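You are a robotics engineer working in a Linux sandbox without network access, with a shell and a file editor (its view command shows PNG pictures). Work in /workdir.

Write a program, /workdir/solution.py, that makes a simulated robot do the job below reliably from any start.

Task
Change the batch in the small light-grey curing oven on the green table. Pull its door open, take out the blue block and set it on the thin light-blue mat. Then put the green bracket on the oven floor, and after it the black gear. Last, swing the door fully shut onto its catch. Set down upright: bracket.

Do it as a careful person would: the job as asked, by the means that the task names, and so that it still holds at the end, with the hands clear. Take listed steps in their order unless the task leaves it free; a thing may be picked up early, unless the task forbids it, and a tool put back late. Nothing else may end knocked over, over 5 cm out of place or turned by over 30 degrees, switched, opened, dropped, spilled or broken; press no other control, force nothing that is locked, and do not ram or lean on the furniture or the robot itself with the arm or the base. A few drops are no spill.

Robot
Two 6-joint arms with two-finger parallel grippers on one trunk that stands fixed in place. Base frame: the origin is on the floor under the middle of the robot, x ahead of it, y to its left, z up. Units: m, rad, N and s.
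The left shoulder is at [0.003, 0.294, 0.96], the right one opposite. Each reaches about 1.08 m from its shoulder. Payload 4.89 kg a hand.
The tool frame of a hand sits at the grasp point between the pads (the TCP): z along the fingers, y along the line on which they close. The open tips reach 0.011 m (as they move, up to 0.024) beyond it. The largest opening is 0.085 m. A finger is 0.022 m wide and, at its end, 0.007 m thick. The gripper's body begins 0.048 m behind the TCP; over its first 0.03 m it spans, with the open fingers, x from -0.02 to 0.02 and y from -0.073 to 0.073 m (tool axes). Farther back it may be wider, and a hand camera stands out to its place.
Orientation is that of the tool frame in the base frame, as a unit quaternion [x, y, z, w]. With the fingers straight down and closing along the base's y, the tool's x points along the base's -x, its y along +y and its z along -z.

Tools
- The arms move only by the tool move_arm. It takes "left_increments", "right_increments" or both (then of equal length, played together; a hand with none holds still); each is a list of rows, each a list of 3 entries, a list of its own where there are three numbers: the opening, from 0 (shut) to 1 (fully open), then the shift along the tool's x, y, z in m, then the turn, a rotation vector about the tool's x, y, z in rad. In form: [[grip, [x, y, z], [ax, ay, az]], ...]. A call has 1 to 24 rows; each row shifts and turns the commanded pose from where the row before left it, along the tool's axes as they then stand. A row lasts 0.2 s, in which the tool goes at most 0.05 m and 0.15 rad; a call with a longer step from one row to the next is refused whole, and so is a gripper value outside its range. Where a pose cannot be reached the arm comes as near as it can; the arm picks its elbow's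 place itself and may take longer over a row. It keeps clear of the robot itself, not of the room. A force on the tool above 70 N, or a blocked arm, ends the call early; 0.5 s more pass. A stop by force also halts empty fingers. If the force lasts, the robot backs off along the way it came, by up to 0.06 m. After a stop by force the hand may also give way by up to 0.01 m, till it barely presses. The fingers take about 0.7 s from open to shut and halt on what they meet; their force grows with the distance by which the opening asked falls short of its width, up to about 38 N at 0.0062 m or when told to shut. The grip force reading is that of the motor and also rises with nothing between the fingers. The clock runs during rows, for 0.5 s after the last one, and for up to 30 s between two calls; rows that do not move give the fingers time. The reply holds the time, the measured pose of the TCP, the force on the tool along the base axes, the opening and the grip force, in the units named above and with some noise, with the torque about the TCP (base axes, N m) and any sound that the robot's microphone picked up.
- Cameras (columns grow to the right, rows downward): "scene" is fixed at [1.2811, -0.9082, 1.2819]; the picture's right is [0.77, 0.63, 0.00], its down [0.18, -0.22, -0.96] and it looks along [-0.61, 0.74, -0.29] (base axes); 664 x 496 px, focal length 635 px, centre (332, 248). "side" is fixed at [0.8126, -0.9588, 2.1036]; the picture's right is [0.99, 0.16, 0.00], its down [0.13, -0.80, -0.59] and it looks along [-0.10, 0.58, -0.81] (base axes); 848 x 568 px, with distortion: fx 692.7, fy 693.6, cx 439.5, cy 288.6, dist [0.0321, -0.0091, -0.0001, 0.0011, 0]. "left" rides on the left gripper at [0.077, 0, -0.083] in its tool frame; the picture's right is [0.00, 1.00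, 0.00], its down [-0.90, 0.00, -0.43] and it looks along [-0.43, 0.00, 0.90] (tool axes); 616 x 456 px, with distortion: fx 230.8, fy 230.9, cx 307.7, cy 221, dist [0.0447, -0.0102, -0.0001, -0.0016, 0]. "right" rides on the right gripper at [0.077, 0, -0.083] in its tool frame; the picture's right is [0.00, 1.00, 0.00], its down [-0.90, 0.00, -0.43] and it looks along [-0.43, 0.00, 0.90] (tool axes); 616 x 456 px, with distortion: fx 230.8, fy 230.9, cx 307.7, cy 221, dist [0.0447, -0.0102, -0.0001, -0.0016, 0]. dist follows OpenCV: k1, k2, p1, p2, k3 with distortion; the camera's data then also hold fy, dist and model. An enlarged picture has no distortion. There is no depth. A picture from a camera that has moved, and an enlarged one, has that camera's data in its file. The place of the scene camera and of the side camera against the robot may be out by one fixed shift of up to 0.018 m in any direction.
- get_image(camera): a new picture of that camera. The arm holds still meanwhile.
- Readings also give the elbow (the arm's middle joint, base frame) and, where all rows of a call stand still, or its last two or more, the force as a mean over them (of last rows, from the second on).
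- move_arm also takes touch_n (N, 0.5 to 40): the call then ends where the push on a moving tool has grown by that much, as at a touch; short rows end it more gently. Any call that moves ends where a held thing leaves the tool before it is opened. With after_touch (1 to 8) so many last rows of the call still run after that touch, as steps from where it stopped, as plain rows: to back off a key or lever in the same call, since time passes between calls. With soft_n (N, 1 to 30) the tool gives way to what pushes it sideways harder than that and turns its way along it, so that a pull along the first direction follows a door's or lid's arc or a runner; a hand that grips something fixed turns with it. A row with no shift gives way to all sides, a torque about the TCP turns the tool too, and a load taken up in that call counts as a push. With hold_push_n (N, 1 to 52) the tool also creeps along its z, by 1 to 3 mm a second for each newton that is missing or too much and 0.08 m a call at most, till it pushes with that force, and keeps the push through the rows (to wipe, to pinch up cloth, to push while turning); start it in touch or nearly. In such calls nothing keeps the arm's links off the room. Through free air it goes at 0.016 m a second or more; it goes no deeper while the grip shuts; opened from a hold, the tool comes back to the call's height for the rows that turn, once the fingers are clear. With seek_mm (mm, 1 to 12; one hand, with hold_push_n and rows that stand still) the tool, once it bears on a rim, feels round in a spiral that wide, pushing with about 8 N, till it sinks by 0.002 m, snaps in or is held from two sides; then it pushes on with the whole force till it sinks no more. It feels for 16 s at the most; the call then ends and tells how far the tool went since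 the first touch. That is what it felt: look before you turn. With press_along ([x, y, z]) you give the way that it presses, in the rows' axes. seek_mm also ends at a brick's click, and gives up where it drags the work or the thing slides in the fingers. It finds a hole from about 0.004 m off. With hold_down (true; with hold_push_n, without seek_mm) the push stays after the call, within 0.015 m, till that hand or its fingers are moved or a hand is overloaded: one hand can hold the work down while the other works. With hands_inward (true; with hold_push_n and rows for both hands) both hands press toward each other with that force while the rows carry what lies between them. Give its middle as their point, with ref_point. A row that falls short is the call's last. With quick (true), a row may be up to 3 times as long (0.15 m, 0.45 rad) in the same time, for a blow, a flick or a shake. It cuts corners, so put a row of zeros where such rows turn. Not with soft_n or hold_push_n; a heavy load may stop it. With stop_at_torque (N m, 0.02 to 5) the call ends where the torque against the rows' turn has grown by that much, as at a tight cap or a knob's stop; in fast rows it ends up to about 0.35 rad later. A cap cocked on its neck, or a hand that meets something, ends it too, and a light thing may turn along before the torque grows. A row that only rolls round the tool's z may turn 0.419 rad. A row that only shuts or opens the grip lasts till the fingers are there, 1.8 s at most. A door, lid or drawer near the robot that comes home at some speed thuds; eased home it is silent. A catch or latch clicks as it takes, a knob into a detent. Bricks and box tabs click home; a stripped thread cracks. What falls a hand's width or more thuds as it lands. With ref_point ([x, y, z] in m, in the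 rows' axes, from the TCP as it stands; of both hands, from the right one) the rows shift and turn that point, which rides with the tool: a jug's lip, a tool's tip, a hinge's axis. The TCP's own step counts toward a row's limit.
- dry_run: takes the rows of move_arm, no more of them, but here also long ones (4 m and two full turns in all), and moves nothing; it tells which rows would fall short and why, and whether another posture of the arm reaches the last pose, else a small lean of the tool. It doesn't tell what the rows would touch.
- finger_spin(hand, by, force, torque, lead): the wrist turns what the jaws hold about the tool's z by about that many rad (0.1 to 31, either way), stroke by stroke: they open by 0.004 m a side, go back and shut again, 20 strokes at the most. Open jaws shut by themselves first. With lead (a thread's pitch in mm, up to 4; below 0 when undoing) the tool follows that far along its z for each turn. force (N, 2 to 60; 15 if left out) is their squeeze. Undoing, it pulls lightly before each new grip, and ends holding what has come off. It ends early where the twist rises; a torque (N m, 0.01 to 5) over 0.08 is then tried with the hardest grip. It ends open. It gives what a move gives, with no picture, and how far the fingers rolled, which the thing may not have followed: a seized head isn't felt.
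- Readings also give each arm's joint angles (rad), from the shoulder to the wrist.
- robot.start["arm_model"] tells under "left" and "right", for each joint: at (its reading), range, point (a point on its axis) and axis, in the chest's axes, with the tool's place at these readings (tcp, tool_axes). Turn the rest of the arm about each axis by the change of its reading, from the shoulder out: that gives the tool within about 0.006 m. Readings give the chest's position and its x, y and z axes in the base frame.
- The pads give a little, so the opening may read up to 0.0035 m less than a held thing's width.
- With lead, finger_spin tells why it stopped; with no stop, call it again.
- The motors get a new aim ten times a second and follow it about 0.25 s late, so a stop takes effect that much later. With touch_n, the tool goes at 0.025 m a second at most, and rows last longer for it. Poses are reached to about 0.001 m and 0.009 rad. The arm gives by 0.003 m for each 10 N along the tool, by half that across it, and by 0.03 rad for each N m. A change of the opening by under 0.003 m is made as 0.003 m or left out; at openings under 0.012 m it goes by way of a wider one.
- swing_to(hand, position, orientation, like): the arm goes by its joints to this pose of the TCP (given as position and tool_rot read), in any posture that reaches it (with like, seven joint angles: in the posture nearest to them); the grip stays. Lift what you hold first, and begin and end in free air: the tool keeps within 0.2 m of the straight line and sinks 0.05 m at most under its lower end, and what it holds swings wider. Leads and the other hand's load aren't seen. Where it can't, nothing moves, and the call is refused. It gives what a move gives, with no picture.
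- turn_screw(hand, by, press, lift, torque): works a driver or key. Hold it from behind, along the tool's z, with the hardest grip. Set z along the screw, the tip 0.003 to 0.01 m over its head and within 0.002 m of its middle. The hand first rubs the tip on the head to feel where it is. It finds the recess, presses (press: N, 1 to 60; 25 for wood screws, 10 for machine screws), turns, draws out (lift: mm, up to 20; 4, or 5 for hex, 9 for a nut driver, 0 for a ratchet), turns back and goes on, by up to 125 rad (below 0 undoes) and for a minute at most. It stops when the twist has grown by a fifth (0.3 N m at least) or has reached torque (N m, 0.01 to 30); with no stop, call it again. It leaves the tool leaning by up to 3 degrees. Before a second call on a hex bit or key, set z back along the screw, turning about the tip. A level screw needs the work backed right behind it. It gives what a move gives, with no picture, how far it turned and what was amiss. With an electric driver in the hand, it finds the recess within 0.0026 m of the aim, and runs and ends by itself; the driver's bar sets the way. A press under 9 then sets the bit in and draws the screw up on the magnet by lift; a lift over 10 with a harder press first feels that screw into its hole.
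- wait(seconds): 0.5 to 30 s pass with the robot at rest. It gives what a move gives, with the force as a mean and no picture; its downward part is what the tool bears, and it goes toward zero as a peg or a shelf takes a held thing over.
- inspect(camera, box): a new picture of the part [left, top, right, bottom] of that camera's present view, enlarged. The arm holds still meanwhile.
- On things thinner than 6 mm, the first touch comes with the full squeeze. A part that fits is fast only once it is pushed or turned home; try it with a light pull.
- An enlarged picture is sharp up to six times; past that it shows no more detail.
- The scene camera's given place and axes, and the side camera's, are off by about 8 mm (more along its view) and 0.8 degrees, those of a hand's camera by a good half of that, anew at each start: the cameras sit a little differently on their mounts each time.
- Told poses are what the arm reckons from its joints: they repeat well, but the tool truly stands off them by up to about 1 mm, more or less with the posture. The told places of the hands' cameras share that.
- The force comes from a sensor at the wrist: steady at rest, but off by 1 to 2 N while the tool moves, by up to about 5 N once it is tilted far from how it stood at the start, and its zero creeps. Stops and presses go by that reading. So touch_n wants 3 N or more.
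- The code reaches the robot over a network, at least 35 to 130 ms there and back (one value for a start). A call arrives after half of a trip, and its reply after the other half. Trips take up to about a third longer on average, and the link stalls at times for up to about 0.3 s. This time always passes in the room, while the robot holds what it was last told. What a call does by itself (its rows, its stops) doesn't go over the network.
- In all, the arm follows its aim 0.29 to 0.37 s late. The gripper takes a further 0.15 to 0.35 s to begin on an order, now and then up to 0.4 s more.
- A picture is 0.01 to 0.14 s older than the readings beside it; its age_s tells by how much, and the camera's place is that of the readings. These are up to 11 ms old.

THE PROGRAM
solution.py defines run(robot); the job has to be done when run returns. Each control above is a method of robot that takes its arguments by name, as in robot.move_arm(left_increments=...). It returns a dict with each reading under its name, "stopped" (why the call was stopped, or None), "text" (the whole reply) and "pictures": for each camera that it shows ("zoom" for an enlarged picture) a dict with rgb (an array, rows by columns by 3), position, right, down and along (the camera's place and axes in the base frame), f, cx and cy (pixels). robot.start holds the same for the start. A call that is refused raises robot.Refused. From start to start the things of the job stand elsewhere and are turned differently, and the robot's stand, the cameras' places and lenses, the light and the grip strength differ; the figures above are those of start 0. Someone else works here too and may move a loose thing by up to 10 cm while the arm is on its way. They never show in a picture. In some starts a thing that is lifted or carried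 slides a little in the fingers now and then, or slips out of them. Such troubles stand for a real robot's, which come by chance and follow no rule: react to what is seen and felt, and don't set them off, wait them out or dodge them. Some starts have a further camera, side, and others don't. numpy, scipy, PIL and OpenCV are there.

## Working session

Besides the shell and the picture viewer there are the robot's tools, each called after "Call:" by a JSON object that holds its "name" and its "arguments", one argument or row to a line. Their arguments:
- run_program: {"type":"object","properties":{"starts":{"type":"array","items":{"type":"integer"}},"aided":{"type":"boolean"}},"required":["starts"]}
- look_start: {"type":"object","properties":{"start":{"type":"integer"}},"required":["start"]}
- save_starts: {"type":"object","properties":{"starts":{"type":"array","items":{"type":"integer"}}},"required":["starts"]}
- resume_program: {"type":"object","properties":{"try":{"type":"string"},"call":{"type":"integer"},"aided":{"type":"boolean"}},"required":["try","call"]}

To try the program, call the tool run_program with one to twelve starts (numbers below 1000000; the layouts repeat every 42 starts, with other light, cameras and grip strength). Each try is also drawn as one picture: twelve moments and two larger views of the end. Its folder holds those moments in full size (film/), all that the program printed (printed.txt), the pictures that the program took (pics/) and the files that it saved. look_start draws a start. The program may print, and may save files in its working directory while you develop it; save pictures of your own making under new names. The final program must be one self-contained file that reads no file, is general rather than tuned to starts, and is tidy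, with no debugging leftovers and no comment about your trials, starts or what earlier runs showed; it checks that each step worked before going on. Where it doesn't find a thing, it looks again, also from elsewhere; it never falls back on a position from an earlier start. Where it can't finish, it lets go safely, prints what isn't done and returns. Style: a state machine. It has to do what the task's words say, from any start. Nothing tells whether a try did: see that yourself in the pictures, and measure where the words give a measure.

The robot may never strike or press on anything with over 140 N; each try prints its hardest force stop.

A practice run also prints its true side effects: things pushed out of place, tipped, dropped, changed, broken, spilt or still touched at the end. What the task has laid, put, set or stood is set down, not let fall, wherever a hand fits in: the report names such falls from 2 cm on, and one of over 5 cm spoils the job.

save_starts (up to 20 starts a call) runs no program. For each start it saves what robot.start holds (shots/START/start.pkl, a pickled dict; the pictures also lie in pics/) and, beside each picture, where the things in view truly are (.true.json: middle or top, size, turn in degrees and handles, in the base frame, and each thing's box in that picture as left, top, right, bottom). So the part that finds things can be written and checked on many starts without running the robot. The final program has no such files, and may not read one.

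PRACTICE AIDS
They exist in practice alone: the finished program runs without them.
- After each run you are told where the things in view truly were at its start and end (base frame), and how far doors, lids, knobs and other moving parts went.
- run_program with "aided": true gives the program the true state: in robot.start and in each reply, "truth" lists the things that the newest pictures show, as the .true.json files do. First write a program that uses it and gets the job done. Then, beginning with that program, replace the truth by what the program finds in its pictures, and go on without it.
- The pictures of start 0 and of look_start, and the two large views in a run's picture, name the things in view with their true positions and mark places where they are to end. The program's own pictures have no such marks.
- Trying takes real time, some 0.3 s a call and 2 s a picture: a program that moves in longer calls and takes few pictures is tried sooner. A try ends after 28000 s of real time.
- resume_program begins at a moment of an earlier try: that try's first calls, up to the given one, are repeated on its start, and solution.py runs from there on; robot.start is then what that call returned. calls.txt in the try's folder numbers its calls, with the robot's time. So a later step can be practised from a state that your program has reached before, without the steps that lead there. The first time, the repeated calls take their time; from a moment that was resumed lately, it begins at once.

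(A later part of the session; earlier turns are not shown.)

```bash
cd /workdir; cat src/h_plans.py
```

```text
# ---------------------------------------------------------------------------
# Choosing how to move
# ---------------------------------------------------------------------------

Way = collections.namedtuple("Way", "score corners")
Move = collections.namedtuple("Move", "score grasp way_in carry way_out")
Swing = collections.namedtuple("Swing", "score holds angles")
Shove = collections.namedtuple("Shove", "score way_in stroke way_out end presses")
HANDLE_OPENING, MOST_TWIST, FAIR_SCORE = 0.05, rad(60), 0.009
LIFT, SAG, DOUBT, TURNS, OPEN_ENOUGH = 0.017, 0.009, 0.004, 24, rad(88)


def score_of(plan):
    return plan.score if plan else -1.0


def first_good(plans):
    """The first plan that keeps well clear, else the best of them, else None."""
    best = None
    for plan in plans:
        best = max(best, plan, key=score_of)
        if score_of(best) > GOOD_GAP - 0.004:
            break
    return best


class Planner:
    """Tries ways of doing each step on the model of the room and picks one that keeps well clear."""

    def __init__(self, room, hand, other):
        self.room, self.hand, self.other, self.arm = room, hand, other, hand.arm
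        self.choosy = 1.0

    @property
    def least(self):
        """The least gap that will do; like the weight of all preferences, it is lowered where nothing else is left."""
        return self.choosy * LEAST_GAP

    def space(self, opening, without=None, extra=()):
        return Space(self.arm, self.room.obstacles(without) + [Balls(*self.other.balls(0.03)), *extra], opening)

    def route(self, goal, margin=0.03):
        """A way through joint space from the present aim to a posture."""
        start = self.arm.inverse(self.hand.aim)[0][0]
        start += 2 * np.pi * np.round((self.hand.joints() - start) / (2 * np.pi))
        space = self.space(self.hand.opening)
        for gap in (margin, 0.5 * margin):
            way = space.route(start, goal, gap)
            if way is not None:
                return way
        raise Trouble("there is no free way for the arm")

    def parking(self):
        """A posture of this arm, near the present one, that leaves the oven and the table to the other arm."""
        ends = apply(self.room.oven, [(-0.2, -0.25, 1.2), (0.0, 0.0, 1.2), (0.4, 0.0, 1.2), (0.8, -0.2, 1.2)])
        lanes = np.vstack([np.linspace(self.other.arm.base + 0.3 * UP, end, 8) for end in ends])
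        busy = [Balls(lanes, np.zeros(len(lanes)))]
        q = np.array([(turn, lean, bend, lean + bend, np.pi / 2, 0.0)
                      for turn in np.arange(-0.9, 0.7, 0.15) for lean, bend in ((-0.3, 1.4), (-0.55, 1.55))])
        apart = Space(self.arm, busy, MAX_OPENING)
        links = self.arm.balls(q, apart.tool)[1:]
        room_left = np.min([gap_to(busy, middles, radii, 1) for middles, radii in links], 0)
        score = np.minimum(room_left, 0.3) - 0.03 * np.abs(q - self.hand.joints())[:, :3].sum(1)
        return q[np.argmax(score - (self.space(MAX_OPENING).gaps(q) < 0.04))]

    def viewpoint(self, eye, target, gap):
        """A posture with the hand's camera near `eye` and turned to `target` (both in the oven's frame), or None."""
        tilt = Rotation.from_rotvec((0, rad(8), 0)).as_matrix()
        for spread in (0.05, 0.11):
            poses, costs = [], []
            for shift in spread * np.array(list(itertools.product((0, -1, 1, -2, 2), (0, -1, 1, 2), (0, 0.8)))):
                at = eye + shift
                if shielded(at, target + 0.01 * UP, self.room.door):
                    continue
                x, y, z = target - at
                for spin in np.radians(np.arange(0, 360, 30)):
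                    R = tool_axes(math.atan2(y, x), math.atan2(-z, math.hypot(x, y)), spin) @ tilt
                    poses.append(self.room.oven @ pose(R, at - R @ HAND_CAMERA))
                    costs.append(6 * np.linalg.norm(shift) - 0.5 * abs(R[0, 1]))
            q, _ = self.arm.inverse(np.array(poses))
            gaps = self.space(self.hand.opening).rate(np.array(poses))
            if (gaps >= gap).any():
                costs = np.array(costs) + 0.12 * np.abs(q - self.hand.joints()).sum(1) - 10 * np.minimum(gaps, gap + 0.02)
                return q[np.argmin(np.where(gaps >= gap, costs, np.inf))]
        return None

    def swing(self, start, ends, hooked):
        """How to hold the handle while the door goes from one angle to the first of `ends` that suits.

        A hooked hand starts aslant, with one finger behind the handle.
        """
        room, best = self.room, None
        standing = room.fixtures() + [thing.obstacle() for thing in room.things if thing.T is not None] + [Balls(*self.other.balls(0.03))]
        styles = np.radians(list(itertools.product(range(-50, 51, 10), range(-60, 61, 10), (55, 45, 35, 22), (180, 0))))
        costs = 0.008 * np.abs(np.abs(styles[:, 0]) - hooked * rad(50)) + 0.002 * np.abs(styles[:, 1] - styles[:, 0])
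        costs += 0.004 * (styles[:, 2] > rad(50))

        def hold(style, angle):
            heading = np.pi / 2 + style[0] + (style[1] - style[0]) * angle / rad(100)
            return backed(door_pose(room.oven, angle) @ pose(tool_axes(heading, *style[2:]), HANDLE), 0.008)

        for end in ends:
            scores, last = np.full(len(styles), GOOD_GAP + 0.01), None
            for angle, back in [(start, 0.07), *((a, 0.0) for a in np.linspace(start, end, 8)), (end, 0.07)]:
                poses = np.array([backed(hold(style, angle), back) for style in styles])
                door = Boxes(door_pose(room.oven, angle), door_boxes(False), True)
                q, _ = self.arm.inverse(poses)
                scores = np.minimum(scores, Space(self.arm, standing + [door], HANDLE_OPENING).rate(poses))
                if last is not None:
                    scores[np.abs(q - last).max(1) > 1.2] = -1
                last = q
            k = int(np.argmax(scores - costs))
            if best is None or scores[k] > best.score + 0.004:
                slow = np.radians(np.arange(0.5, 5, 0.5))
                angles = np.concatenate([[min(start, end)], min(start, end) + slow[slow < abs(end - start)],
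                                         np.arange(min(start, end) + rad(5), max(start, end) - rad(1), rad(4)), [max(start, end)]])
                angles = angles if end > start else angles[::-1]
                best = Swing(scores[k], np.array([hold(styles[k], angle) for angle in angles]), angles)
            if best.score >= GOOD_GAP:
                break
        if best.score < self.least:
            raise Trouble("the arm can't follow the door's handle")
        return best

    def mouths(self, poses):
        """For each pose in the oven, the poses in front of it that straight ways out, more or less aslant, lead to."""
        depths = self.room.local(poses)[:, 1, 3] + 0.055
        ways = np.array([(drift, -1, 0) for drift in (0, 0.15, -0.15, 0.3, -0.3, 0.45, -0.45)]) @ self.room.oven[:3, :3].T
        return shifted(np.repeat(poses[:, None], len(ways), 1), depths[:, None, None] * ways)

    def way_off(self, T, space, first=0):
        """The clearest way from a tool pose at a thing out into free air, rated from its `first` pose on."""
        ways = [[T, backed(T, 0.1)], [T, backed(T, 0.03), shifted(backed(T, 0.03), 0.07 * UP)], [T, shifted(T, 0.09 * UP)]]
        if self.room.in_oven(T):
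            behind = -T[:3, 2] * (1, 1, 0) / math.hypot(*T[:2, 2])
            clear = np.array([shifted(T, rise * (UP + behind)) for rise in (0.012, 0.03)])
            ends = shifted(self.mouths(clear), -0.015 * self.room.oven[:3, 1])
            ways = [[T, backed(T, 0.2)]] + [[T, clear[j], ends[j, k]] for k in range(ends.shape[1]) for j in (0, 1)]
        best = Way(-2.0, None)
        for way in ways:
            best = max(best, Way(space.rate_way(through(way)[first:]), way), key=score_of)
            if best.score > GOOD_GAP + 0.005:
                break
        return best

    def retreat(self, thing):
        """The corners of a way from wherever the hand has stopped out into free air, sparing the thing if it can."""
        T, opening = self.hand.aim, self.hand.opening
        if self.space(opening).rate(T[None])[0] > GOOD_GAP and not self.room.in_oven(T):
            return []
        beside = [thing.obstacle(None, True)] if thing and thing.T is not None else []
        ways = (self.way_off(T, self.space(opening, thing, extra), 1) for extra in (beside, []))
        return max(ways, key=lambda way: min(way.score, 0.002)).corners[1:]

    def exits(self, thing, holding, hold, T, lift):
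        """The two clearest ways for a held thing from just above a resting pose into the open."""
        lifted = shifted(T, lift * UP)
        if self.room.in_oven(T):
            ways = [[lifted, mouth] for mouth in self.mouths(lifted[None])[0]]
        elif self.load_gaps(thing, lifted[None])[0] > GOOD_GAP - 0.004:
            ways = [[lifted]]
        else:
            aside = np.array([shifted(lifted, rot_z(angle) @ (0.03, 0, 0)) for angle in np.arange(12) * np.pi / 6])
            ways = [[lifted], [lifted, aside[np.argmax(self.load_gaps(thing, aside))]]]
        ways = [Way(min(self.carry_gap(thing, holding, hold, way), GOOD_GAP + 0.005), way) for way in ways]
        return [way for way in sorted(ways, key=score_of, reverse=True)[:2] if way.score >= self.least]

    def crossings(self, thing, holding, hold, first, last):
        """Corners for a held thing between two poses in the open: straight and low ones first, then detours."""
        for rise in (0, 0.04, 0.08, 0.13):
            level = min(first[2, 3], last[2, 3]) + rise
            yield [shifted(T, (level - T[2, 3]) * UP) for T in (first, last) if abs(level - T[2, 3]) > 1e-4]
        straight = between(first, last)
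        steps = np.random.default_rng(0).uniform((-0.14, -0.14, 0, -1), (0.14, 0.14, 0.09, 1), (100, 4))
        vias = np.array([shifted(straight[len(straight) // 2] @ pose(rot_z(step[3])), step[:3]) for step in steps])
        gaps = np.minimum(holding.rate(vias @ hold), self.load_gaps(thing, vias))
        for k in np.argsort(0.05 * np.linalg.norm(steps * (1, 1, 2, 0.1), axis=1) - np.minimum(gaps, 0.035))[:5]:
            yield [shifted(first, max(vias[k, 2, 3] - first[2, 3], 0.001) * UP), vias[k]]

    def carry_gap(self, thing, holding, hold, corners):
        """The least gap of the arm and of the thing that it holds along a way for that thing."""
        gap = holding.rate_way(through(corners, 0.03, 0.2) @ hold)
        return gap if gap < self.least else min(gap, self.load_gap_along(thing, through(corners, 0.02, 0.2)))

    def load_gaps(self, thing, poses):
        """How clear the thing is at each of the poses, even if it has sagged in the fingers."""
        points = thing.skin @ poses[:, :3, :3].transpose(0, 2, 1) + poses[:, None, :3, 3]
        obstacles = self.room.obstacles(thing)
        return np.minimum(gap_to(obstacles, points, 0.0, len(thing.skin)),
                          gap_to([obstacle for obstacle in obstacles if not obstacle.touchable], points - SAG * UP, 0.0, 1))

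    def load_gap_along(self, thing, poses):
        """The least gap of the thing on its way; at first it only has to get no nearer to its neighbours."""
        gaps = self.load_gaps(thing, poses)
        leaving = (np.linalg.norm(poses[:, :2, 3] - poses[0, :2, 3], axis=1) < 0.025) & (gaps > gaps[0] - 0.001)
        return np.where(leaving, np.maximum(gaps, 0.013), gaps).min()

    def move(self, thing, start, goals, goal_costs, enough=GOOD_GAP - 0.004):
        """The best way to take the thing at `start` and set it down at one of the goals, or None."""
        goal_costs = self.choosy * goal_costs
        goal_scores = np.minimum(self.load_gaps(thing, shifted(goals, 0.01 * UP)), GOOD_GAP) - goal_costs
        goals, goal_costs, goal_scores = (a[goal_scores > self.least] for a in (goals, goal_costs, goal_scores))
        if not len(goals):
            return None
        picks = np.array([start @ pose(rot_z(grasp.skew)) @ grasp.hold for grasp in thing.grasps])
        scores = np.zeros(len(picks))
        for opening in {grasp.opening for grasp in thing.grasps}:
            these = [grasp.opening == opening for grasp in thing.grasps]
            scores[these] = self.space(opening, thing, [thing.obstacle(start, True)]).rate(picks[these])
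        costs = self.choosy * np.array([grasp.cost for grasp in thing.grasps])
        best, bar = None, 0.0
        for k in np.argsort(costs - np.minimum(scores, GOOD_GAP + 0.1 * (scores - GOOD_GAP))):
            if scores[k] < self.least or min(scores[k], GOOD_GAP) - costs[k] <= bar:
                continue
            move = self.move_by(thing, thing.grasps[k]._replace(cost=costs[k]), start, goals, goal_scores, goal_costs, bar)
            if move:
                best, bar = move, move.score
                if bar >= enough:
                    break
        return best

    def move_by(self, thing, grasp, start, goals, goal_scores, goal_costs, bar):
        """The best move with this grasp, if it scores above `bar`."""
        bar += grasp.cost
        hold, holding = grasp.hold, self.space(grasp.width, thing)
        around = self.space(grasp.opening, thing, [thing.obstacle(start, True, self.choosy * DOUBT)])
        start = start @ pose(rot_z(grasp.skew))
        pick, places = start @ hold, goals @ hold
        q, usable = self.arm.inverse(places)
        turn = np.abs(q - self.arm.inverse(pick)[0])[:, [0, 4, 5]]
        usable &= (turn[:, 2] < 3.0) & (goal_scores > bar)
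        if self.room.in_oven(goals[0]):
            usable &= places[:, :3, 2] @ self.room.oven[:3, 1] > 0.5 * np.hypot(places[:, 0, 2], places[:, 1, 2])
        usable = np.flatnonzero(usable)
        way_in = self.way_off(pick, around)
        firsts = self.exits(thing, holding, hold, start, SAG if self.room.in_oven(start) else LIFT)
        if not len(usable) or not firsts or way_in.score < max(bar, self.least):
            return None
        free = self.space(grasp.opening, thing)
        gaps = free.gaps(q[usable])
        if self.room.in_oven(goals[0]):
            hopeful = np.argsort(goal_costs[usable] - np.minimum(gaps, GOOD_GAP + 0.01))[:60]
            usable, mouths = usable[hopeful], self.mouths(shifted(places[usable[hopeful]], LIFT * UP))
            gaps = np.minimum(gaps[hopeful], free.rate(mouths.reshape(-1, 4, 4)).reshape(len(usable), -1).max(1))
        scores = np.minimum(np.minimum(gaps, GOOD_GAP) - goal_costs[usable], goal_scores[usable])
        order = np.argsort(0.0004 * turn[usable].sum(1) - scores - 0.03 * np.minimum(gaps, 0.04))
        best = None
        for j in [j for j in order if gaps[j] >= self.least][:8]:
            goal, cost = goals[usable[j]], goal_costs[usable[j]]
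            if min(scores[j], way_in.score - cost, firsts[0].score - cost) <= bar:
                continue
            way_out = self.way_off(goal @ hold, self.space(grasp.opening, thing, [thing.obstacle(goal, True)]))
            for first, last in itertools.product(firsts, self.exits(thing, holding, hold, goal, LIFT)):
                limit = min(way_in.score, way_out.score, first.score, last.score, scores[j] + cost)
                for middle in self.crossings(thing, holding, hold, first.corners[-1], last.corners[-1]):
                    if limit < self.least or limit - cost <= bar:
                        break
                    corners = first.corners + middle + last.corners[::-1]
                    gap = min(limit, self.carry_gap(thing, holding, hold, corners))
                    if gap >= self.least and gap - cost > bar:
                        best = Move(gap - cost - grasp.cost, grasp, way_in.corners[::-1], [start, *corners, goal], way_out.corners)
                        bar = gap - cost + 0.001
        return best

    def spots(self, xs, ys, z):
        """Resting poses on a grid of the oven's frame, turned every way."""
        return self.room.oven @ np.array([flat_pose(x, y, z, yaw) for x in xs for y in ys for yaw in np.arange(TURNS) * 2 * np.pi / TURNS])

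    def mat_goals(self):
        """Where the block lies wholly on the mat, the nearer its middle the better."""
        room = self.room
        x, y, _ = room.local(room.mat)[:3, 3]
        goals = self.spots(x + np.arange(-4, 5) * 0.025, y + np.arange(-2, 5) * 0.025, MAT_Z)
        places = goals[:, :3, 3]
        fits = (room.mat_margin(places) > 0.074) & (np.abs(room.local(goals)[:, 1, 3] + 0.16) < 0.085)
        return goals[fits], 0.03 * np.linalg.norm(places[fits] - room.mat[:3, 3], axis=1)

    def oven_goals(self, thing):
        """Where a thing stands well inside the oven; the bracket leaves a front corner to the gear."""
        room = self.room
        goals = self.spots(np.arange(0.082, 0.24, 0.025), np.arange(0.075, 0.21, 0.02), FLOOR_Z)
        local = room.local(goals)
        outline = (thing.skin @ local[:, :3, :3].transpose(0, 2, 1) + local[:, None, :3, 3])[..., :2]
        inside = np.minimum(outline - (0.04, 0.044), (0.275, 0.28) - outline).min((1, 2))
        costs = np.maximum(0.01 - inside, 0) * 0.15 + np.maximum(local[:, 1, 3] - 0.12, 0) * 0.04
        if thing is room.bracket:
            lanes = np.array([(0.115, 0.0), (0.157, 0.0), (0.2, 0.0)])
            beside = outline[:, :, None] - lanes
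            beside[..., 1] = np.maximum(beside[..., 1] - 0.075, 0) * 1.4
            costs += np.maximum(0.08 - np.linalg.norm(beside, axis=-1).min(1).max(1), 0) * 0.6
        return goals[inside >= 0], costs[inside >= 0]

    def table_goals(self, thing):
        """Free places on the table or the mat; while the door is still to be opened, out of its way."""
        room = self.room
        goals = self.spots(np.arange(0.1, 0.66, 0.04), np.arange(-0.25, -0.1, 0.04), TABLE_Z)
        margin = room.mat_margin(goals[:, :3, 3])
        goals[margin > 0, 2, 3] = MAT_Z
        swept = np.repeat([room.door < OPEN_ENOUGH and room.door_gap(thing, T) < 0.035 for T in goals[::TURNS]], TURNS)
        goals = goals[(np.abs(margin) > 0.055) & ~swept]
        crowded = np.maximum(0.05 - self.load_gaps(thing, shifted(goals, 0.03 * UP)), 0)
        return goals, 0.1 * crowded + 0.01 * np.abs(room.local(goals)[:, 0, 3] - 0.35) + 0.002 * (goals[:, 2, 3] > TABLE_Z)

    def shove(self, stations, touch, poise):
        """The best way for the shut fingertips to take the block along the stations, or None.

        The fingertips act at `touch` and come and go by `poise`, both in the block's frame.
        """
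        block, heading = self.room.block, yaw_of(self.room.oven)
        styles = np.radians(list(itertools.product(range(50, 141, 5), (21, 24, 28, 33, 39, 46), (0, 180))))
        holds = np.array([tip_pose(rot_z(heading + turn) @ (-0.008 * math.sin(pitch), 0, 0), heading + turn, pitch, roll)
                          for turn, pitch, roll in styles])
        gaps = np.full(len(styles), GOOD_GAP + 0.01)
        checked = stations[np.linspace(0, len(stations) - 1, 4).round().astype(int)]
        spaces = [self.space(0.0, block, [block.obstacle(T, True)]) for T in checked]
        for T, space in zip(checked, spaces):
            alive = gaps >= self.least
            gaps[alive] = np.minimum(gaps[alive], space.rate(shifted(holds[alive], apply(T, poise))))
        best = None
        for j in np.argsort(0.002 * np.abs(styles[:, 1] - rad(33)) - gaps)[:5]:
            if gaps[j] < self.least or best and best.score >= min(gaps[j], GOOD_GAP):
                continue
            way_in, way_out = (self.way_off(shifted(holds[j], apply(checked[k], poise)), spaces[k]) for k in (0, -1))
            score = min(gaps[j], way_in.score, way_out.score, GOOD_GAP)
            if score >= self.least and (best is None or score > best.score):
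                stroke = [shifted(holds[j], apply(T, touch)) for T in stations]
                best = Shove(score, way_in.corners[::-1], stroke, way_out.corners, stations[-1], touch[2] > 0.02)
        return best

    def drag(self, start, goal):
        """Draws the block along the oven's floor with the fingertips pressed on its top."""
        stations = through([start, goal], 0.008)
        if len(stations) < 4 or self.load_gaps(self.room.block, shifted(stations[-1:], 0.01 * UP))[0] < 0.012:
            return None
        near = np.sign((self.arm.base - start[:3, 3]) @ start[:3, :3])
        return first_good(self.shove(stations, (x * near[0], y * near[1], 0.025), (x * near[0], y * near[1], 0.033))
                          for x, y in ((0.012, 0), (0.028, 0.008), (0.028, -0.008), (0, 0.01), (-0.02, 0.006), (0.035, 0.015)))

    def twist(self, start, turn):
        """Turns the block by pushing a long side near one end; it pivots about a point beyond the other end."""

        def by(end):
            pivot, side = pose(None, (-0.08 * end, 0, 0)), -end * np.sign(turn)
            stations = np.array([start @ pivot @ pose(rot_z(angle)) @ np.linalg.inv(pivot)
                                 for angle in np.linspace(0, turn, 2 + int(abs(turn) / 0.05))])
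            walls = self.load_gaps(self.room.block, shifted(stations, 0.01 * UP))
            if walls.min() < min(0.012, walls[0]) or self.room.local(stations)[:, 1, 3].min() < 0.055:
                return None
            return self.shove(stations, (0.033 * end, 0.034 * side, 0.005), (0.033 * end, 0.048 * side, 0.005))

        return first_good(by(end) for end in (1, -1))

    def handiness(self, thing, poses):
        """For each pose of the thing, the gap left by the best grasp that suits the oven; best if it points into it."""
        plain = [grasp for grasp in thing.grasps if grasp.cost < 0.002 and grasp.hold[2, 2] > -0.8]
        picks = poses[:, None] @ np.array([grasp.hold for grasp in plain])
        inward = picks[..., :3, 2] @ self.room.oven[:3, 1]
        tried = inward > (0.4 if self.room.in_oven(poses[0]) else -0.4)
        gaps = np.full(inward.shape, -1.0)
        gaps[tried] = self.space(plain[0].opening, thing).rate(picks[tried])
        return (np.minimum(gaps, GOOD_GAP + 0.01) - 0.012 * np.maximum(0.4 - inward, 0)).max(1)

    def staging(self, thing, taker):
        """A move to a place on the table from which the taker's arm can well put the thing into the oven, or None."""
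        goals, costs = self.table_goals(thing)
        handy = np.repeat(taker.handiness(thing, goals[::TURNS]), TURNS) if thing.is_round else taker.handiness(thing, goals)
        other = (np.linalg.norm(goals[:, :2, 3] - thing.T[:2, 3], axis=1) > 0.03) & (handy > 0)
        costs = costs + 0.4 * np.maximum(GOOD_GAP + 0.005 - handy, 0)
        return self.move(thing, thing.T, goals[other], costs[other] - costs[other].min(initial=1.0), GOOD_GAP - 0.007)

    def arrangement(self):
        """The next shove toward a pose from which the block can be taken out, or None."""
        room, start = self.room, self.room.block.T
        yaw = yaw_of(room.local(start))

        def places(yaw):
            return room.oven @ np.array([flat_pose(x, y, FLOOR_Z, yaw) for x in np.arange(0.1, 0.23, 0.03) for y in (0.07, 0.1, 0.135)])

        there = places(yaw)
        far = np.linalg.norm(there[:, :3, 3] - start[:3, 3], axis=1)
        handy = self.handiness(room.block, there)
        drag = first_good(self.drag(start, there[k]) for k in np.argsort(0.01 * far - handy)[:4]
                          if handy[k] > 0.016 and score_of(self.move(room.block, there[k], *self.mat_goals())) > FAIR_SCORE + 0.002)
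        if drag:
            return drag
        yaws = np.radians(np.arange(45, 146, 10))
        turns = wrap(2 * (yaws - yaw)) / 2
        choice = ndimage.uniform_filter1d([np.sort(self.handiness(room.block, places(aim)))[-3:].mean() for aim in yaws], 3)
        turn = np.clip(turns[np.argmax(choice - 0.004 * np.abs(turns) - (np.abs(turns) < rad(8)))], -MOST_TWIST, MOST_TWIST)
        for part in (1.0, 0.6, 0.35):
            twist = self.twist(start, part * turn)
            if score_of(twist) > 0.012:
                return twist
            scores = np.array([score_of(self.twist(T, part * turn)) for T in there])
            drag = first_good(self.drag(start, there[k]) for k in np.argsort(0.01 * far - scores)[:6]
                              if scores[k] > max(score_of(twist) + 0.003, 0))
            if drag or twist:
                return drag or twist
        return first_good(self.drag(start, there[k]) for k in np.argsort(-handy)[:6] if far[k] > 0.06)

    def next_step(self, thing, may_prepare):
        """The move that takes the thing where it belongs or, where that is tight, a step that makes it easier."""
        room, step = self.room, None
        goals = self.mat_goals() if thing is room.block else self.oven_goals(thing)
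        for self.choosy in (1.0, 0.5, 0.15):
            if room.door > OPEN_ENOUGH:
                step = self.move(thing, thing.T, *goals)
            if score_of(step) < FAIR_SCORE and may_prepare and thing is not room.block:
                aside = self.staging(thing, self)
                if not step or aside and min(aside.score, score_of(self.move(thing, aside.carry[-1], *goals))) > step.score + 0.002:
                    step = aside
            elif score_of(step) < FAIR_SCORE and may_prepare and room.in_oven(thing.T):
                step = self.arrangement() or step
            if step:
                break
        self.choosy = 1.0
        return step
```

```bash
cd /workdir; cat src/i_job.py; cat dev/dbg.py
```

```text
# ---------------------------------------------------------------------------
# The job as a state machine: each state does one step, checks it and returns the next state
# ---------------------------------------------------------------------------

# Places of the hand's camera and what it is turned to, in the oven's frame.
SURVEY_VIEWS = [((0.12, -0.30, 1.30), (0.27, -0.02, 1.02)), ((0.20, -0.20, 1.36), (0.18, -0.17, 0.9)),
                ((0.45, -0.38, 1.28), (0.42, -0.05, 0.95)), ((0.72, -0.22, 1.28), (0.45, -0.05, 0.95)),
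                ((0.52, -0.06, 1.26), (0.54, 0.0, 0.9))]
INSIDE_VIEWS = [((0.16, -0.22, 1.14), (0.16, 0.17, 0.94)), ((0.22, -0.08, 1.10), (0.16, 0.17, 0.94))]
SIDE_VIEWS = [((0.09, -0.10, 1.08), (0.22, 0.2, 0.94)), ((0.27, -0.10, 1.08), (0.1, 0.2, 0.94))]
DOOR_VIEWS = [((0.24, -0.30, 1.33), (0.08, -0.10, 1.05)), ((0.36, -0.20, 1.30), (0.10, -0.10, 1.05))]
BACK_OF_FLOOR = list(itertools.product(np.linspace(0.07, 0.25, 5), np.linspace(0.19, 0.31, 4), [FLOOR_Z]))
WIDE_OPEN = np.radians([103, 98, 93])
ENOUGH_EDGES, GUARD_N = 100, 10.0
MOST_TROUBLES, MOST_ROUNDS, MOST_SHOVES, MOST_STAGINGS, MOST_SHUTTINGS = 12, 80, 12, 3, 3


class Job:
    """What has been done so far, and the states."""

    def __init__(self, robot):
        self.robot = robot
        self.hand, self.other = self.hands = [Hand(robot, side) for side in ("left", "right")]
        self.room = self.planner = self.main = self.thing = self.step = None
        self.mounts, self.trail, self.doubted = {}, [], []
        self.surveyed = self.holding = self.at_handle = self.door_unsure = self.reviewed = False
        self.latched = True
        self.unsure, self.strayed = set(), set()
        self.count = collections.Counter()
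        self.overview = [self.view(picture, camera) for camera, picture in robot.start["pictures"].items()]

    # --- Looking ---

    def view(self, picture, camera):
        view = View(picture, camera)
        view.T = nudged(view.told, self.mounts.get(camera, np.zeros(6)))
        view.in_front = [hand.balls(0.003) for hand in self.hands]
        view.door = self.room.door if self.room else 0.0
        return view

    def picture(self, hand, spot=None):
        """A view from the hand's camera. If the points `spot` lie in the dark, it is enlarged there, which exposes it anew."""
        hand.rest()
        reply = self.robot.get_image(camera=hand.side)
        view = self.view(reply["pictures"][hand.side], hand.side)
        box = None if spot is None else dark_part(view, spot)
        if box:
            debug_view(view, reply, self, "dim")  # DBG
            view = self.view(self.robot.inspect(camera=hand.side, box=box)["pictures"]["zoom"], hand.side)
        debug_view(view, reply, self)  # DBG
        return view

    def look(self, places, gap, spot=None):
        """Views from those of the places that the arm can get to."""
        views = []
        for eye, target in places:
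            posture = self.planner.viewpoint(np.array(eye), np.array(target), gap)
            if posture is not None:
                self.hand.travel(self.planner.route(posture, max(gap, 0.03)))
                debug_tag("inside" if gap == 0.02 else "door" if places is DOOR_VIEWS else "close" if gap < 0.03 else "search" if self.surveyed else "survey")  # DBG
                views.append(self.picture(self.hand, spot))
        return views

    def spot_of(self, thing):
        """The points at which a picture has to be bright enough to show the thing's colour; the black gear needs none."""
        return None if thing is self.room.gear else thing.core()

    def recognise(self, thing, views, in_oven, near=None):
        """Notes where the thing is if the views show it; faintly will do at the very place where it is expected."""
        found = find_thing(self.room, views, thing, in_oven, near) if views else None
        found = debug_found(self, thing, found, in_oven)  # DBG
        if found is None:
            return False
        T, match = found
        expected = near is not None and thing not in self.strayed and pose_gap(T, near)[0] < 0.015
        if match < (0.3 if expected else 0.5 if in_oven else 0.62):
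            return False
        thing.T = T
        self.unsure.discard(thing)
        self.strayed.discard(thing)
        return True

    def look_closely(self, thing):
        """Looks for the thing round its last place, and anew at what lies about it."""
        room = self.room
        if room.in_oven(thing.T):
            return self.recognise(thing, self.look(INSIDE_VIEWS, 0.02, self.spot_of(thing)), True, thing.T)
        at = room.local(thing.T)[:3, 3]
        views = self.look([(at + offset, at) for offset in ((0.0, -0.05, 0.27), (0.09, -0.13, 0.24))], 0.025)
        if views and thing is room.block:
            room.mat = find_mat(room, views)
        if not self.recognise(thing, views, False, thing.T):
            return False
        if self.surveyed and thing is not room.block:
            room.clutter = Clutter(room.oven, np.minimum(room.clutter.heights, clutter_heights(room, views)))
        return True

    def seek(self, thing):
        """Looks for the thing at its last place, then in the oven and over the whole table. Tells whether it is found."""
        last = thing.T
        if last is not None and self.look_closely(thing):
            return True
        back = apply(self.room.oven, BACK_OF_FLOOR)
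        for places, spot in ((INSIDE_VIEWS, None), (INSIDE_VIEWS[1:] + SIDE_VIEWS, back)) * int(self.room.door > OPEN_ENOUGH):
            if self.recognise(thing, self.look(places, 0.02, spot), True) and self.look_closely(thing):
                return True
        if self.recognise(thing, self.look(SURVEY_VIEWS[1:], 0.04), False) and self.look_closely(thing):
            return True
        thing.T = last
        self.unsure.add(thing)
        return False

    def still_there(self):
        """Whether the hand's camera shows the thing where it is expected; less strictly if it was doubted there in vain."""
        thing = self.thing
        in_vain = sum(pose_gap(T, thing.T)[0] < 0.012 for T in self.doubted)
        if in_vain > 1:
            return True
        debug_tag("check")  # DBG
        offset, match = seen_offset(self.room, self.picture(self.hand, self.spot_of(thing)), thing)
        debug_note("still there", thing.name, round(offset, 4), match and round(match, 2))  # DBG
        if match is None or (offset < 0.014 and match > 0.1 if in_vain else offset < 0.008 and match > 0.3):
            return True
        self.doubted.append(thing.T)
        return False

    # --- Small steps ---

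    def work_with(self, hand):
        self.hand, self.other = hand, self.hands[hand is self.hands[0]]
        self.planner = Planner(self.room, self.hand, self.other)

    def go_to(self, T, opening):
        """Takes the hand through free air to a pose, where it opens as asked."""
        self.hand.grip(min(self.hand.opening, opening))
        self.hand.travel(self.planner.route(self.hand.arm.inverse(T)[0][0]))
        self.hand.grip(opening)

    def reach(self, way_in, opening):
        """Brings the hand to the thing, looking on the way. If the thing has moved, it goes back and returns False."""
        self.go_to(way_in[0], opening)
        self.unsure.add(self.thing)
        poses = through(way_in, 0.02)
        near = max(1, int(np.argmax(np.linalg.norm(poses[:, :3, 3] - poses[-1, :3, 3], axis=1) < 0.06)))
        for first, end in ((1, 1), (1, near), (near, len(poses))):
            self.hand.follow(poses[first:end], touch_n=GUARD_N)
            if not self.still_there():
                self.hand.follow(poses[:end - 1][::-1])
                return False
        return True

    def holds(self, width):
        return -0.0045 < self.hand.width() - width < 0.003

    def swing_door(self, ends):
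        """Takes the handle and leads the door round its hinge."""
        hand, room = self.hand, self.room
        swing = self.planner.swing(room.door, ends, room.door == 0 and self.count["pulls"] > 2)
        self.go_to(backed(swing.holds[0], 0.07), HANDLE_OPENING)
        self.at_handle = self.door_unsure = True
        hand.heard_click = False
        hand.line(swing.holds[0], touch_n=GUARD_N)
        hand.grip(0.0)
        stages = np.digitize(swing.angles, np.radians([2.7, 7, 45]))
        for part in np.split(np.arange(len(stages)), np.union1d([1], np.flatnonzero(np.diff(stages)) + 1)):
            hand.follow(swing.holds[part])
            if not self.holds(2 * HANDLE_RADIUS):
                raise Trouble("the fingers don't hold the door's handle")
            room.door = swing.angles[part[-1]]

    def is_placed(self, thing):
        room = self.room
        if thing.T is None or thing in self.strayed:
            return False
        outline = apply(thing.T, thing.skin)
        if thing is room.block:
            return not room.in_oven(thing.T) and room.mat_margin(outline).min() > 0.01
        return room.in_oven(thing.T) and apply(np.linalg.inv(room.oven), outline)[:, 1].min() > DOOR_HI[1] + 0.012

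    # --- States: getting to know the room ---

    def find_oven(self):
        oven, _, edges = best_oven(self.overview, oven_guesses(self.overview))
        debug_oven(self.robot, oven, f"first {edges:.0f}")  # DBG
        if edges < ENOUGH_EDGES:
            self.count["glances"] += 1
            return self.glance if self.count["glances"] <= 3 else self.give_up
        self.room = Room(oven)
        stand = apply(oven, (0.16, -0.65, 0.96))
        self.main = min(self.hands, key=lambda hand: np.linalg.norm(hand.arm.base - stand))
        self.work_with(self.main)
        for hand in self.hands:
            hand.arm.spare(self.room.table_top(), hand.joints()[0])
        return self.park

    def glance(self):
        """Each hand rises a little and tips its camera for a further view."""
        tip = ((0, -0.3, 0), (0, 0, 0.7), (0, 0, -1.4))[self.count["glances"] - 1]
        for hand in self.hands:
            hand.line(nudged(shifted(hand.aim, 0.04 * UP), (0, 0, 0, *tip)), touch_n=GUARD_N)
            self.overview.append(self.picture(hand))
        return self.find_oven

    def park(self):
        planner = Planner(self.room, self.other, self.hand)
        self.other.travel(planner.route(planner.parking(), 0.05))
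        return self.choose if self.surveyed else self.survey

    def survey(self):
        room, seen = self.room, {}
        for _ in range(2):
            missing = [place for place in SURVEY_VIEWS if not seen.get(place)]
            seen.update({place: self.look([place], 0.045) for place in missing})
            views = sum(seen.values(), [])
            if not views:
                raise Trouble("the arm can't get to look at the table")
            if missing:
                oven, mounts, edges = best_oven(views, [room.oven])
                debug_oven(self.robot, oven, f"survey {len(views)} {edges:.0f}")  # DBG
                if edges < ENOUGH_EDGES:
                    self.overview += views
                    self.room = None
                    raise Trouble("the oven isn't where it seemed to be")
                room.oven, self.mounts = oven, mounts
                room.tone = table_tone(room, views)
                room.mat = find_mat(room, views)
                self.hand.arm.spare(room.table_top(), self.hand.joints()[0])
        if room.mat is None:
            raise Trouble("the mat isn't to be seen")
        room.mat_tone = mat_tone(room, views)
        for thing in (room.bracket, room.gear):
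            self.recognise(thing, views, False)
            if not self.seek(thing):
                raise Trouble(f"the {thing.name} isn't to be seen")
        room.clutter = Clutter(room.oven, clutter_heights(room, views))
        self.unsure.add(room.block)
        self.surveyed = True
        return self.choose

    # --- States: the job ---

    def choose(self):
        """Picks the first step that is still to be done."""
        room = self.room
        self.count["rounds"] += 1
        if self.count["rounds"] > MOST_ROUNDS or self.count["troubles"] > MOST_TROUBLES:
            return self.give_up
        if self.door_unsure:
            return self.check_door
        waiting = [thing for thing in room.things if not self.is_placed(thing)]
        if not waiting:
            if room.door == 0 and self.latched:
                return self.withdraw
            return self.shut_door if self.reviewed else self.review
        self.reviewed = False
        if room.door < OPEN_ENOUGH:
            waiting = [thing for thing in (room.bracket, room.gear)
                       if thing in self.strayed or room.door_gap(thing, thing.T) < 0.012]
            if not waiting:
                return self.open_door
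        self.thing = waiting[0]
        return self.locate if self.thing in self.unsure else self.plan

    def open_door(self):
        self.count["pulls"] += 1
        self.swing_door(WIDE_OPEN)
        return self.leave_handle

    def leave_handle(self):
        self.at_handle = False
        self.latched |= self.hand.heard_click
        self.hand.grip(HANDLE_OPENING)
        self.hand.line(backed(self.hand.aim, 0.07))
        return self.check_door

    def check_door(self):
        self.hand.grip(0.0)
        views = self.look(DOOR_VIEWS, 0.04)
        if not views:
            raise Trouble("the door isn't to be seen")
        angle = door_angle(self.room, views)
        debug_door(self, angle)  # DBG
        if abs(angle - self.room.door) > rad(3):
            self.room.door = angle if angle > rad(1.6) else 0.0
        self.latched &= self.room.door == 0
        self.door_unsure = False
        return self.choose

    def locate(self):
        self.hand.grip(0.0)
        if not self.seek(self.thing) and not self.is_placed(self.thing):
            raise Trouble(f"the {self.thing.name} isn't to be seen")
        return self.choose if self.hand is self.main else self.change_hands

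    def plan(self):
        room, thing = self.room, self.thing
        most = MOST_SHOVES if thing is room.block else MOST_STAGINGS
        self.step = self.planner.next_step(thing, self.count[thing] < most)
        if self.step is None and not room.in_oven(thing.T) and self.count[thing] < most:
            self.count[thing] += 1
            return self.change_hands
        if self.step is None:
            self.unsure.add(thing)
            raise Trouble(f"there is no way to move the {thing.name}")
        debug_plan(self)  # DBG
        if isinstance(self.step, Shove):
            return self.shove
        self.count[thing] += thing is not room.block and not room.in_oven(self.step.carry[-1])
        return self.approach

    def change_hands(self):
        """The arms trade roles: the second one fetches what the main one can't take, then gives way again."""
        self.work_with(self.other)
        self.park()
        return self.choose if self.hand is self.main else self.fetch

    def fetch(self):
        self.step = self.planner.staging(self.thing, Planner(self.room, self.other, self.hand))
        if self.step is None:
            self.unsure.add(self.thing)
            raise Trouble(f"neither arm can take the {self.thing.name}")
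        debug_plan(self)  # DBG
        return self.approach

    def shove(self):
        """Draws or turns the block on the oven's floor toward a pose in which it can be grasped."""
        hand, shove = self.hand, self.step
        if not self.reach(shove.way_in, 0.0):
            return self.locate
        self.count[self.thing] += 1
        if shove.presses:
            if not hand.lower(0.016, 4.0):
                raise Trouble("the fingertips didn't meet the block")
            sunk = hand.aim[2, 3] - shove.stroke[0][2, 3]
            hand.follow(shifted(shove.stroke[1:], sunk * UP), hold_push_n=6.0, press_along=(-hand.aim[2, :3]).tolist())
        else:
            hand.line(*shove.stroke, step=0.005, touch_n=2 * GUARD_N)
        self.thing.T = shove.end
        hand.line(*shove.way_out)
        return self.locate

    def approach(self):
        return self.grasp if self.reach(self.step.way_in, self.step.grasp.opening) else self.locate

    def grasp(self):
        self.hand.grip(0.0)
        if not self.holds(self.step.grasp.width):
            raise Trouble(f"the fingers didn't get hold of the {self.thing.name}")
        self.holding = True
        self.strayed.add(self.thing)
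        return self.carry

    def carry(self):
        hand, move = self.hand, self.step
        for before, T in zip(move.carry, move.carry[1:-1]):
            self.trail.append(hand.aim)
            if before is move.carry[0]:
                hand.line(T @ move.grasp.hold, step=0.004)
            elif self.room.in_oven(before) or self.room.in_oven(T):
                hand.line(T @ move.grasp.hold, step=0.02, touch_n=1.5 * GUARD_N)
            else:
                hand.line(T @ move.grasp.hold, step=0.02)
            if not self.holds(move.grasp.width):
                raise Trouble(f"the {self.thing.name} has slipped from the fingers")
            debug_carried(self)  # DBG
        self.trail = []
        return self.set_down

    def set_down(self):
        hand, move, thing = self.hand, self.step, self.thing
        if not hand.lower(hand.aim[2, 3] - move.way_out[0][2, 3] + 0.009, 4.0):
            raise Trouble(f"the {thing.name} met nothing to stand on")
        debug_note("set down dz", round(hand.aim[2, 3] - move.way_out[0][2, 3], 4))  # DBG
        hand.grip(move.grasp.opening)
        self.holding, thing.T = False, move.carry[-1]
        self.strayed.discard(thing)
        hand.line(*move.way_out[1:], touch_n=GUARD_N)
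        return self.locate

    def review(self):
        """Makes sure, before the door is shut, that all three things are where they belong."""
        room = self.room
        self.hand.grip(0.0)
        if room.door > OPEN_ENOUGH:
            views = self.look(INSIDE_VIEWS, 0.02)
            for thing in (room.bracket, room.gear):
                if not self.recognise(thing, views, True, thing.T):
                    self.seek(thing)
        self.seek(room.block)
        self.reviewed = True
        return self.choose

    def shut_door(self):
        hand = self.hand
        self.count["shuttings"] += 1
        if self.count["shuttings"] > MOST_SHUTTINGS:
            return self.give_up
        self.swing_door([0.0])
        home = shifted(hand.aim, 0.012 * self.room.oven[:3, 1])
        hand.feel(between(hand.aim, home, 0.001), touch_n=12.0 if hand.heard_click else 40.0)
        debug_note("click", hand.heard_click)  # DBG
        return self.leave_handle

    def withdraw(self):
        """Takes the hand well away and makes sure that the door has left the block on the mat."""
        block = self.room.block
        self.recognise(block, self.look(SURVEY_VIEWS[1:2], 0.04), False, block.T)
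        if not self.is_placed(block):
            return self.choose
        print("Done: the block is on the mat, the bracket and the gear are in the oven, and its door is shut.")

    # --- States: when a step has failed ---

    def after(self, trouble):
        """The next step toward an empty hand in free air."""
        print(f"Trouble: {str(trouble)[:120]}")
        debug_note("TROUBLE", trouble)  # DBG
        self.count["troubles"] += 1
        if self.at_handle:
            return self.leave_handle
        if self.holding:
            return self.put_back if self.trail else self.let_go
        return self.draw_back if self.count["troubles"] <= MOST_TROUBLES + 2 else self.give_up

    def put_back(self):
        """Takes the held thing back along the way that it came."""
        trail, self.trail = self.trail, []
        if self.holds(self.step.grasp.width):
            self.hand.line(*trail[:0:-1], step=0.02, touch_n=2 * GUARD_N)
        return self.let_go

    def let_go(self):
        """Lowers the thing till it stands, if it is still in the fingers."""
        self.holding = False
        self.thing.T = self.room.under(self.hand.aim @ np.linalg.inv(self.step.grasp.hold))
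        if self.holds(self.step.grasp.width):
            self.hand.lower(self.hand.aim[2, 3] - TABLE_Z, 4.0)
        return self.draw_back

    def draw_back(self):
        hand = self.hand
        if hand.opening == 0 and hand.width() > 0.002:
            hand.grip(min(hand.width() + 0.025, MAX_OPENING))
        if self.surveyed:
            hand.line(*self.planner.retreat(self.thing), touch_n=2 * GUARD_N)
        if self.count["troubles"] > MOST_TROUBLES:
            return self.give_up
        if not self.surveyed:
            return self.park if self.room else self.find_oven
        return self.choose if hand is self.main else self.change_hands

    def give_up(self):
        room = self.room
        if not self.surveyed:
            print("Not done: nothing was moved, as the oven, the mat, the bracket and the gear weren't all found.")
            return
        undone = [f"the {thing.name} isn't {'on the mat' if thing is room.block else 'in the oven'}"
                  for thing in room.things if not self.is_placed(thing)]
        undone += ["the door isn't known to be shut on its catch"] * (self.door_unsure or not self.latched)
        print("Not done: " + "; ".join(undone or ["the hand isn't clear of the door"]) + ".")


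def run(robot):
    job = Job(robot)
    state = job.find_oven
    while state:
        debug_state(job, state)  # DBG
        try:
            state = state()
        except (Trouble, robot.Refused) as trouble:
            state = job.after(trouble)


import time as _time, pickle as _pickle
_OUT = open("moves.txt", "w") if __name__ != "_all" else None
_TN = {'block': 'powder-coated block', 'bracket': 'freshly painted bracket', 'gear': 'greasy gear', 'mat': 'repair mat'}
_TRUTH = {}


def debug_note(*a):
    if _OUT:
        print(*a, file=_OUT, flush=True)


def debug_state(job, state):
    debug_note(f"== {state.__name__} {job.thing.name if job.thing else ''} [{job.robot._n}] cpu={_time.process_time():.0f}")


def debug_move(hand, n, options):
    r = hand.reading
    g = pose_gap(hand.aim, hand.measured())
    snd = [l[:130] for l in r["text"].split("\n") if not l.startswith(("left_", "right_", "chest", "clock", "left joints", "right joints", "stopped", "stops so"))]
    debug_note(f"  [{hand.robot._n}] t={r['clock']:.1f} {hand.side[0]} n={n} {list(options) or ''} off={g[0]*1000:.1f}mm/{g[1]:.3f} F={hand.force().round(1)} w={hand.width():.4f} gf={hand.read('grasp_force')} {(r['stopped'] or '')[:160]} {snd or ''}")


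def truth_of(reply, name):
    for t in reply.get("truth", []):
        if t["name"] == name:
            return t


def true_oven(start):
    d = truth_of(start, "curing oven door")
    c, p = np.array(d["centre"]), np.array(d["pivot"])
    a = math.degrees(math.atan2(c[1] - p[1], c[0] - p[0])) + d["now"]
    return flat_pose(p[0], p[1], 0, rad(round((a - 3.5) / 45) * 45))


_TAG = [""]


def debug_tag(t):
    _TAG[0] = t


def debug_carried(job):
    if "truth" in job.robot.start and _CARRY_PICS:
        debug_tag("carried")
        job.picture(job.hand)


_CARRY_PICS = False


def debug_view(view, reply, job, tag=None):
    tag = tag or _TAG[0]
    if tag == "dim":
        debug_note("dim")
    if job.room is None:
        return
    d = dict(view.__dict__)
    d["rgb"] = cv2.imencode(".png", view.rgb)[1].tobytes()
    room = job.room
    d["ctx"] = dict(n=job.robot._n, oven=room.oven, mat=room.mat, tone=room.tone, things={t.name: t.T for t in room.things}, aim=job.hand.aim,
                    tcp=job.hand.measured(), width=job.hand.width(), thing=job.thing and job.thing.name, hold=job.step.grasp.hold if isinstance(job.step, Move) else None, mounts=job.mounts, mat_tone=room.mat_tone,
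                    heights=room.clutter.heights.astype(np.float16), joints=[h.joints() for h in job.hands])
    for t in reply.get("truth", []):
        _TRUTH[t["name"]] = t
    with open("views.pkl", "ab") as f:
        _pickle.dump((tag, d, reply.get("truth", [])), f)
    if tag in ("lifted", "carried", "check") and truth_of(reply, _TN[job.thing.name]):
        t = truth_of(reply, _TN[job.thing.name])
        T = job.thing.T if tag == "check" else job.hand.measured() @ np.linalg.inv(job.step.grasp.hold)
        debug_note("  truth", tag, debug_error(job.thing, T, t), {k: v for k, v in t.items() if k in ("tilt", "lean", "up", "upright")})


def debug_error(thing, T, t):
    sym = {"block": 180, "bracket": 360, "gear": 1e-3}[thing.name]
    e = (np.array([*t["centre"][:2], t["foot_top_z"][0]]) - T[:3, 3]) @ T[:3, :3] * 1000
    return f"err {e.round(1)} {(t['yaw'] - math.degrees(yaw_of(T)) + sym / 2) % sym - sym / 2:.0f}deg h={t['foot_top_z'][1] - t['foot_top_z'][0]:.3f}"


def debug_place(room, T):
    L = room.local(T)
    return f"({L[0, 3]:.3f},{L[1, 3]:.3f},{L[2, 3]:.3f},{math.degrees(yaw_of(L)):.0f})"


def debug_found(job, thing, found, in_oven):
    t = _TRUTH.get(_TN[thing.name])
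    debug_note("found", thing.name, found and f"{debug_place(job.room, found[0])} q={found[1]:.2f} " + (debug_error(thing, found[0], t) if t else ""))
    if t and (t["foot_top_z"][0] > 0.93) == in_oven and t["tilt"] < 5 and (found is None or found[1] < 0.3 or np.linalg.norm(found[0][:2, 3] - t["centre"][:2]) > 0.015):
        debug_note("VISION FAIL", thing.name, job.robot._n)
    return found


def debug_door(job, angle):
    debug_note(f"door seen {math.degrees(angle):.1f} believed {math.degrees(job.room.door):.1f} true", _TRUTH.get("curing oven door", {}).get("now"))


def debug_plan(job):
    m, room = job.step, job.room
    if isinstance(m, Shove):
        return debug_note("shove", "drag" if m.presses else "twist", round(m.score, 3), debug_place(room, m.end))
    g = m.carry[-1] @ m.grasp.hold
    z = room.local(g)[:3, 2]
    debug_note(f"plan {job.thing.name} {m.score * 1000:.0f}mm p{math.degrees(math.asin(-z[2])):.0f}{'u' if g[2, 0] < 0 else ''} h{math.degrees(math.atan2(z[1], z[0])):.0f} w{m.grasp.width} z{max(T[2, 3] for T in m.carry):.3f} {debug_place(room, m.carry[0])} -> {debug_place(room, m.carry[-1])}")


def debug_oven(robot, oven, what):
    if "truth" in robot.start:
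        D = np.linalg.inv(true_oven(robot.start)) @ oven
        debug_note(what, "oven error", ((apply(D, (0.2, 0.02, 0))[:2] - (0.2, 0.02)) * 1000).round(1), round(math.degrees(yaw_of(D)), 2))
    else:
        debug_note(what)
```

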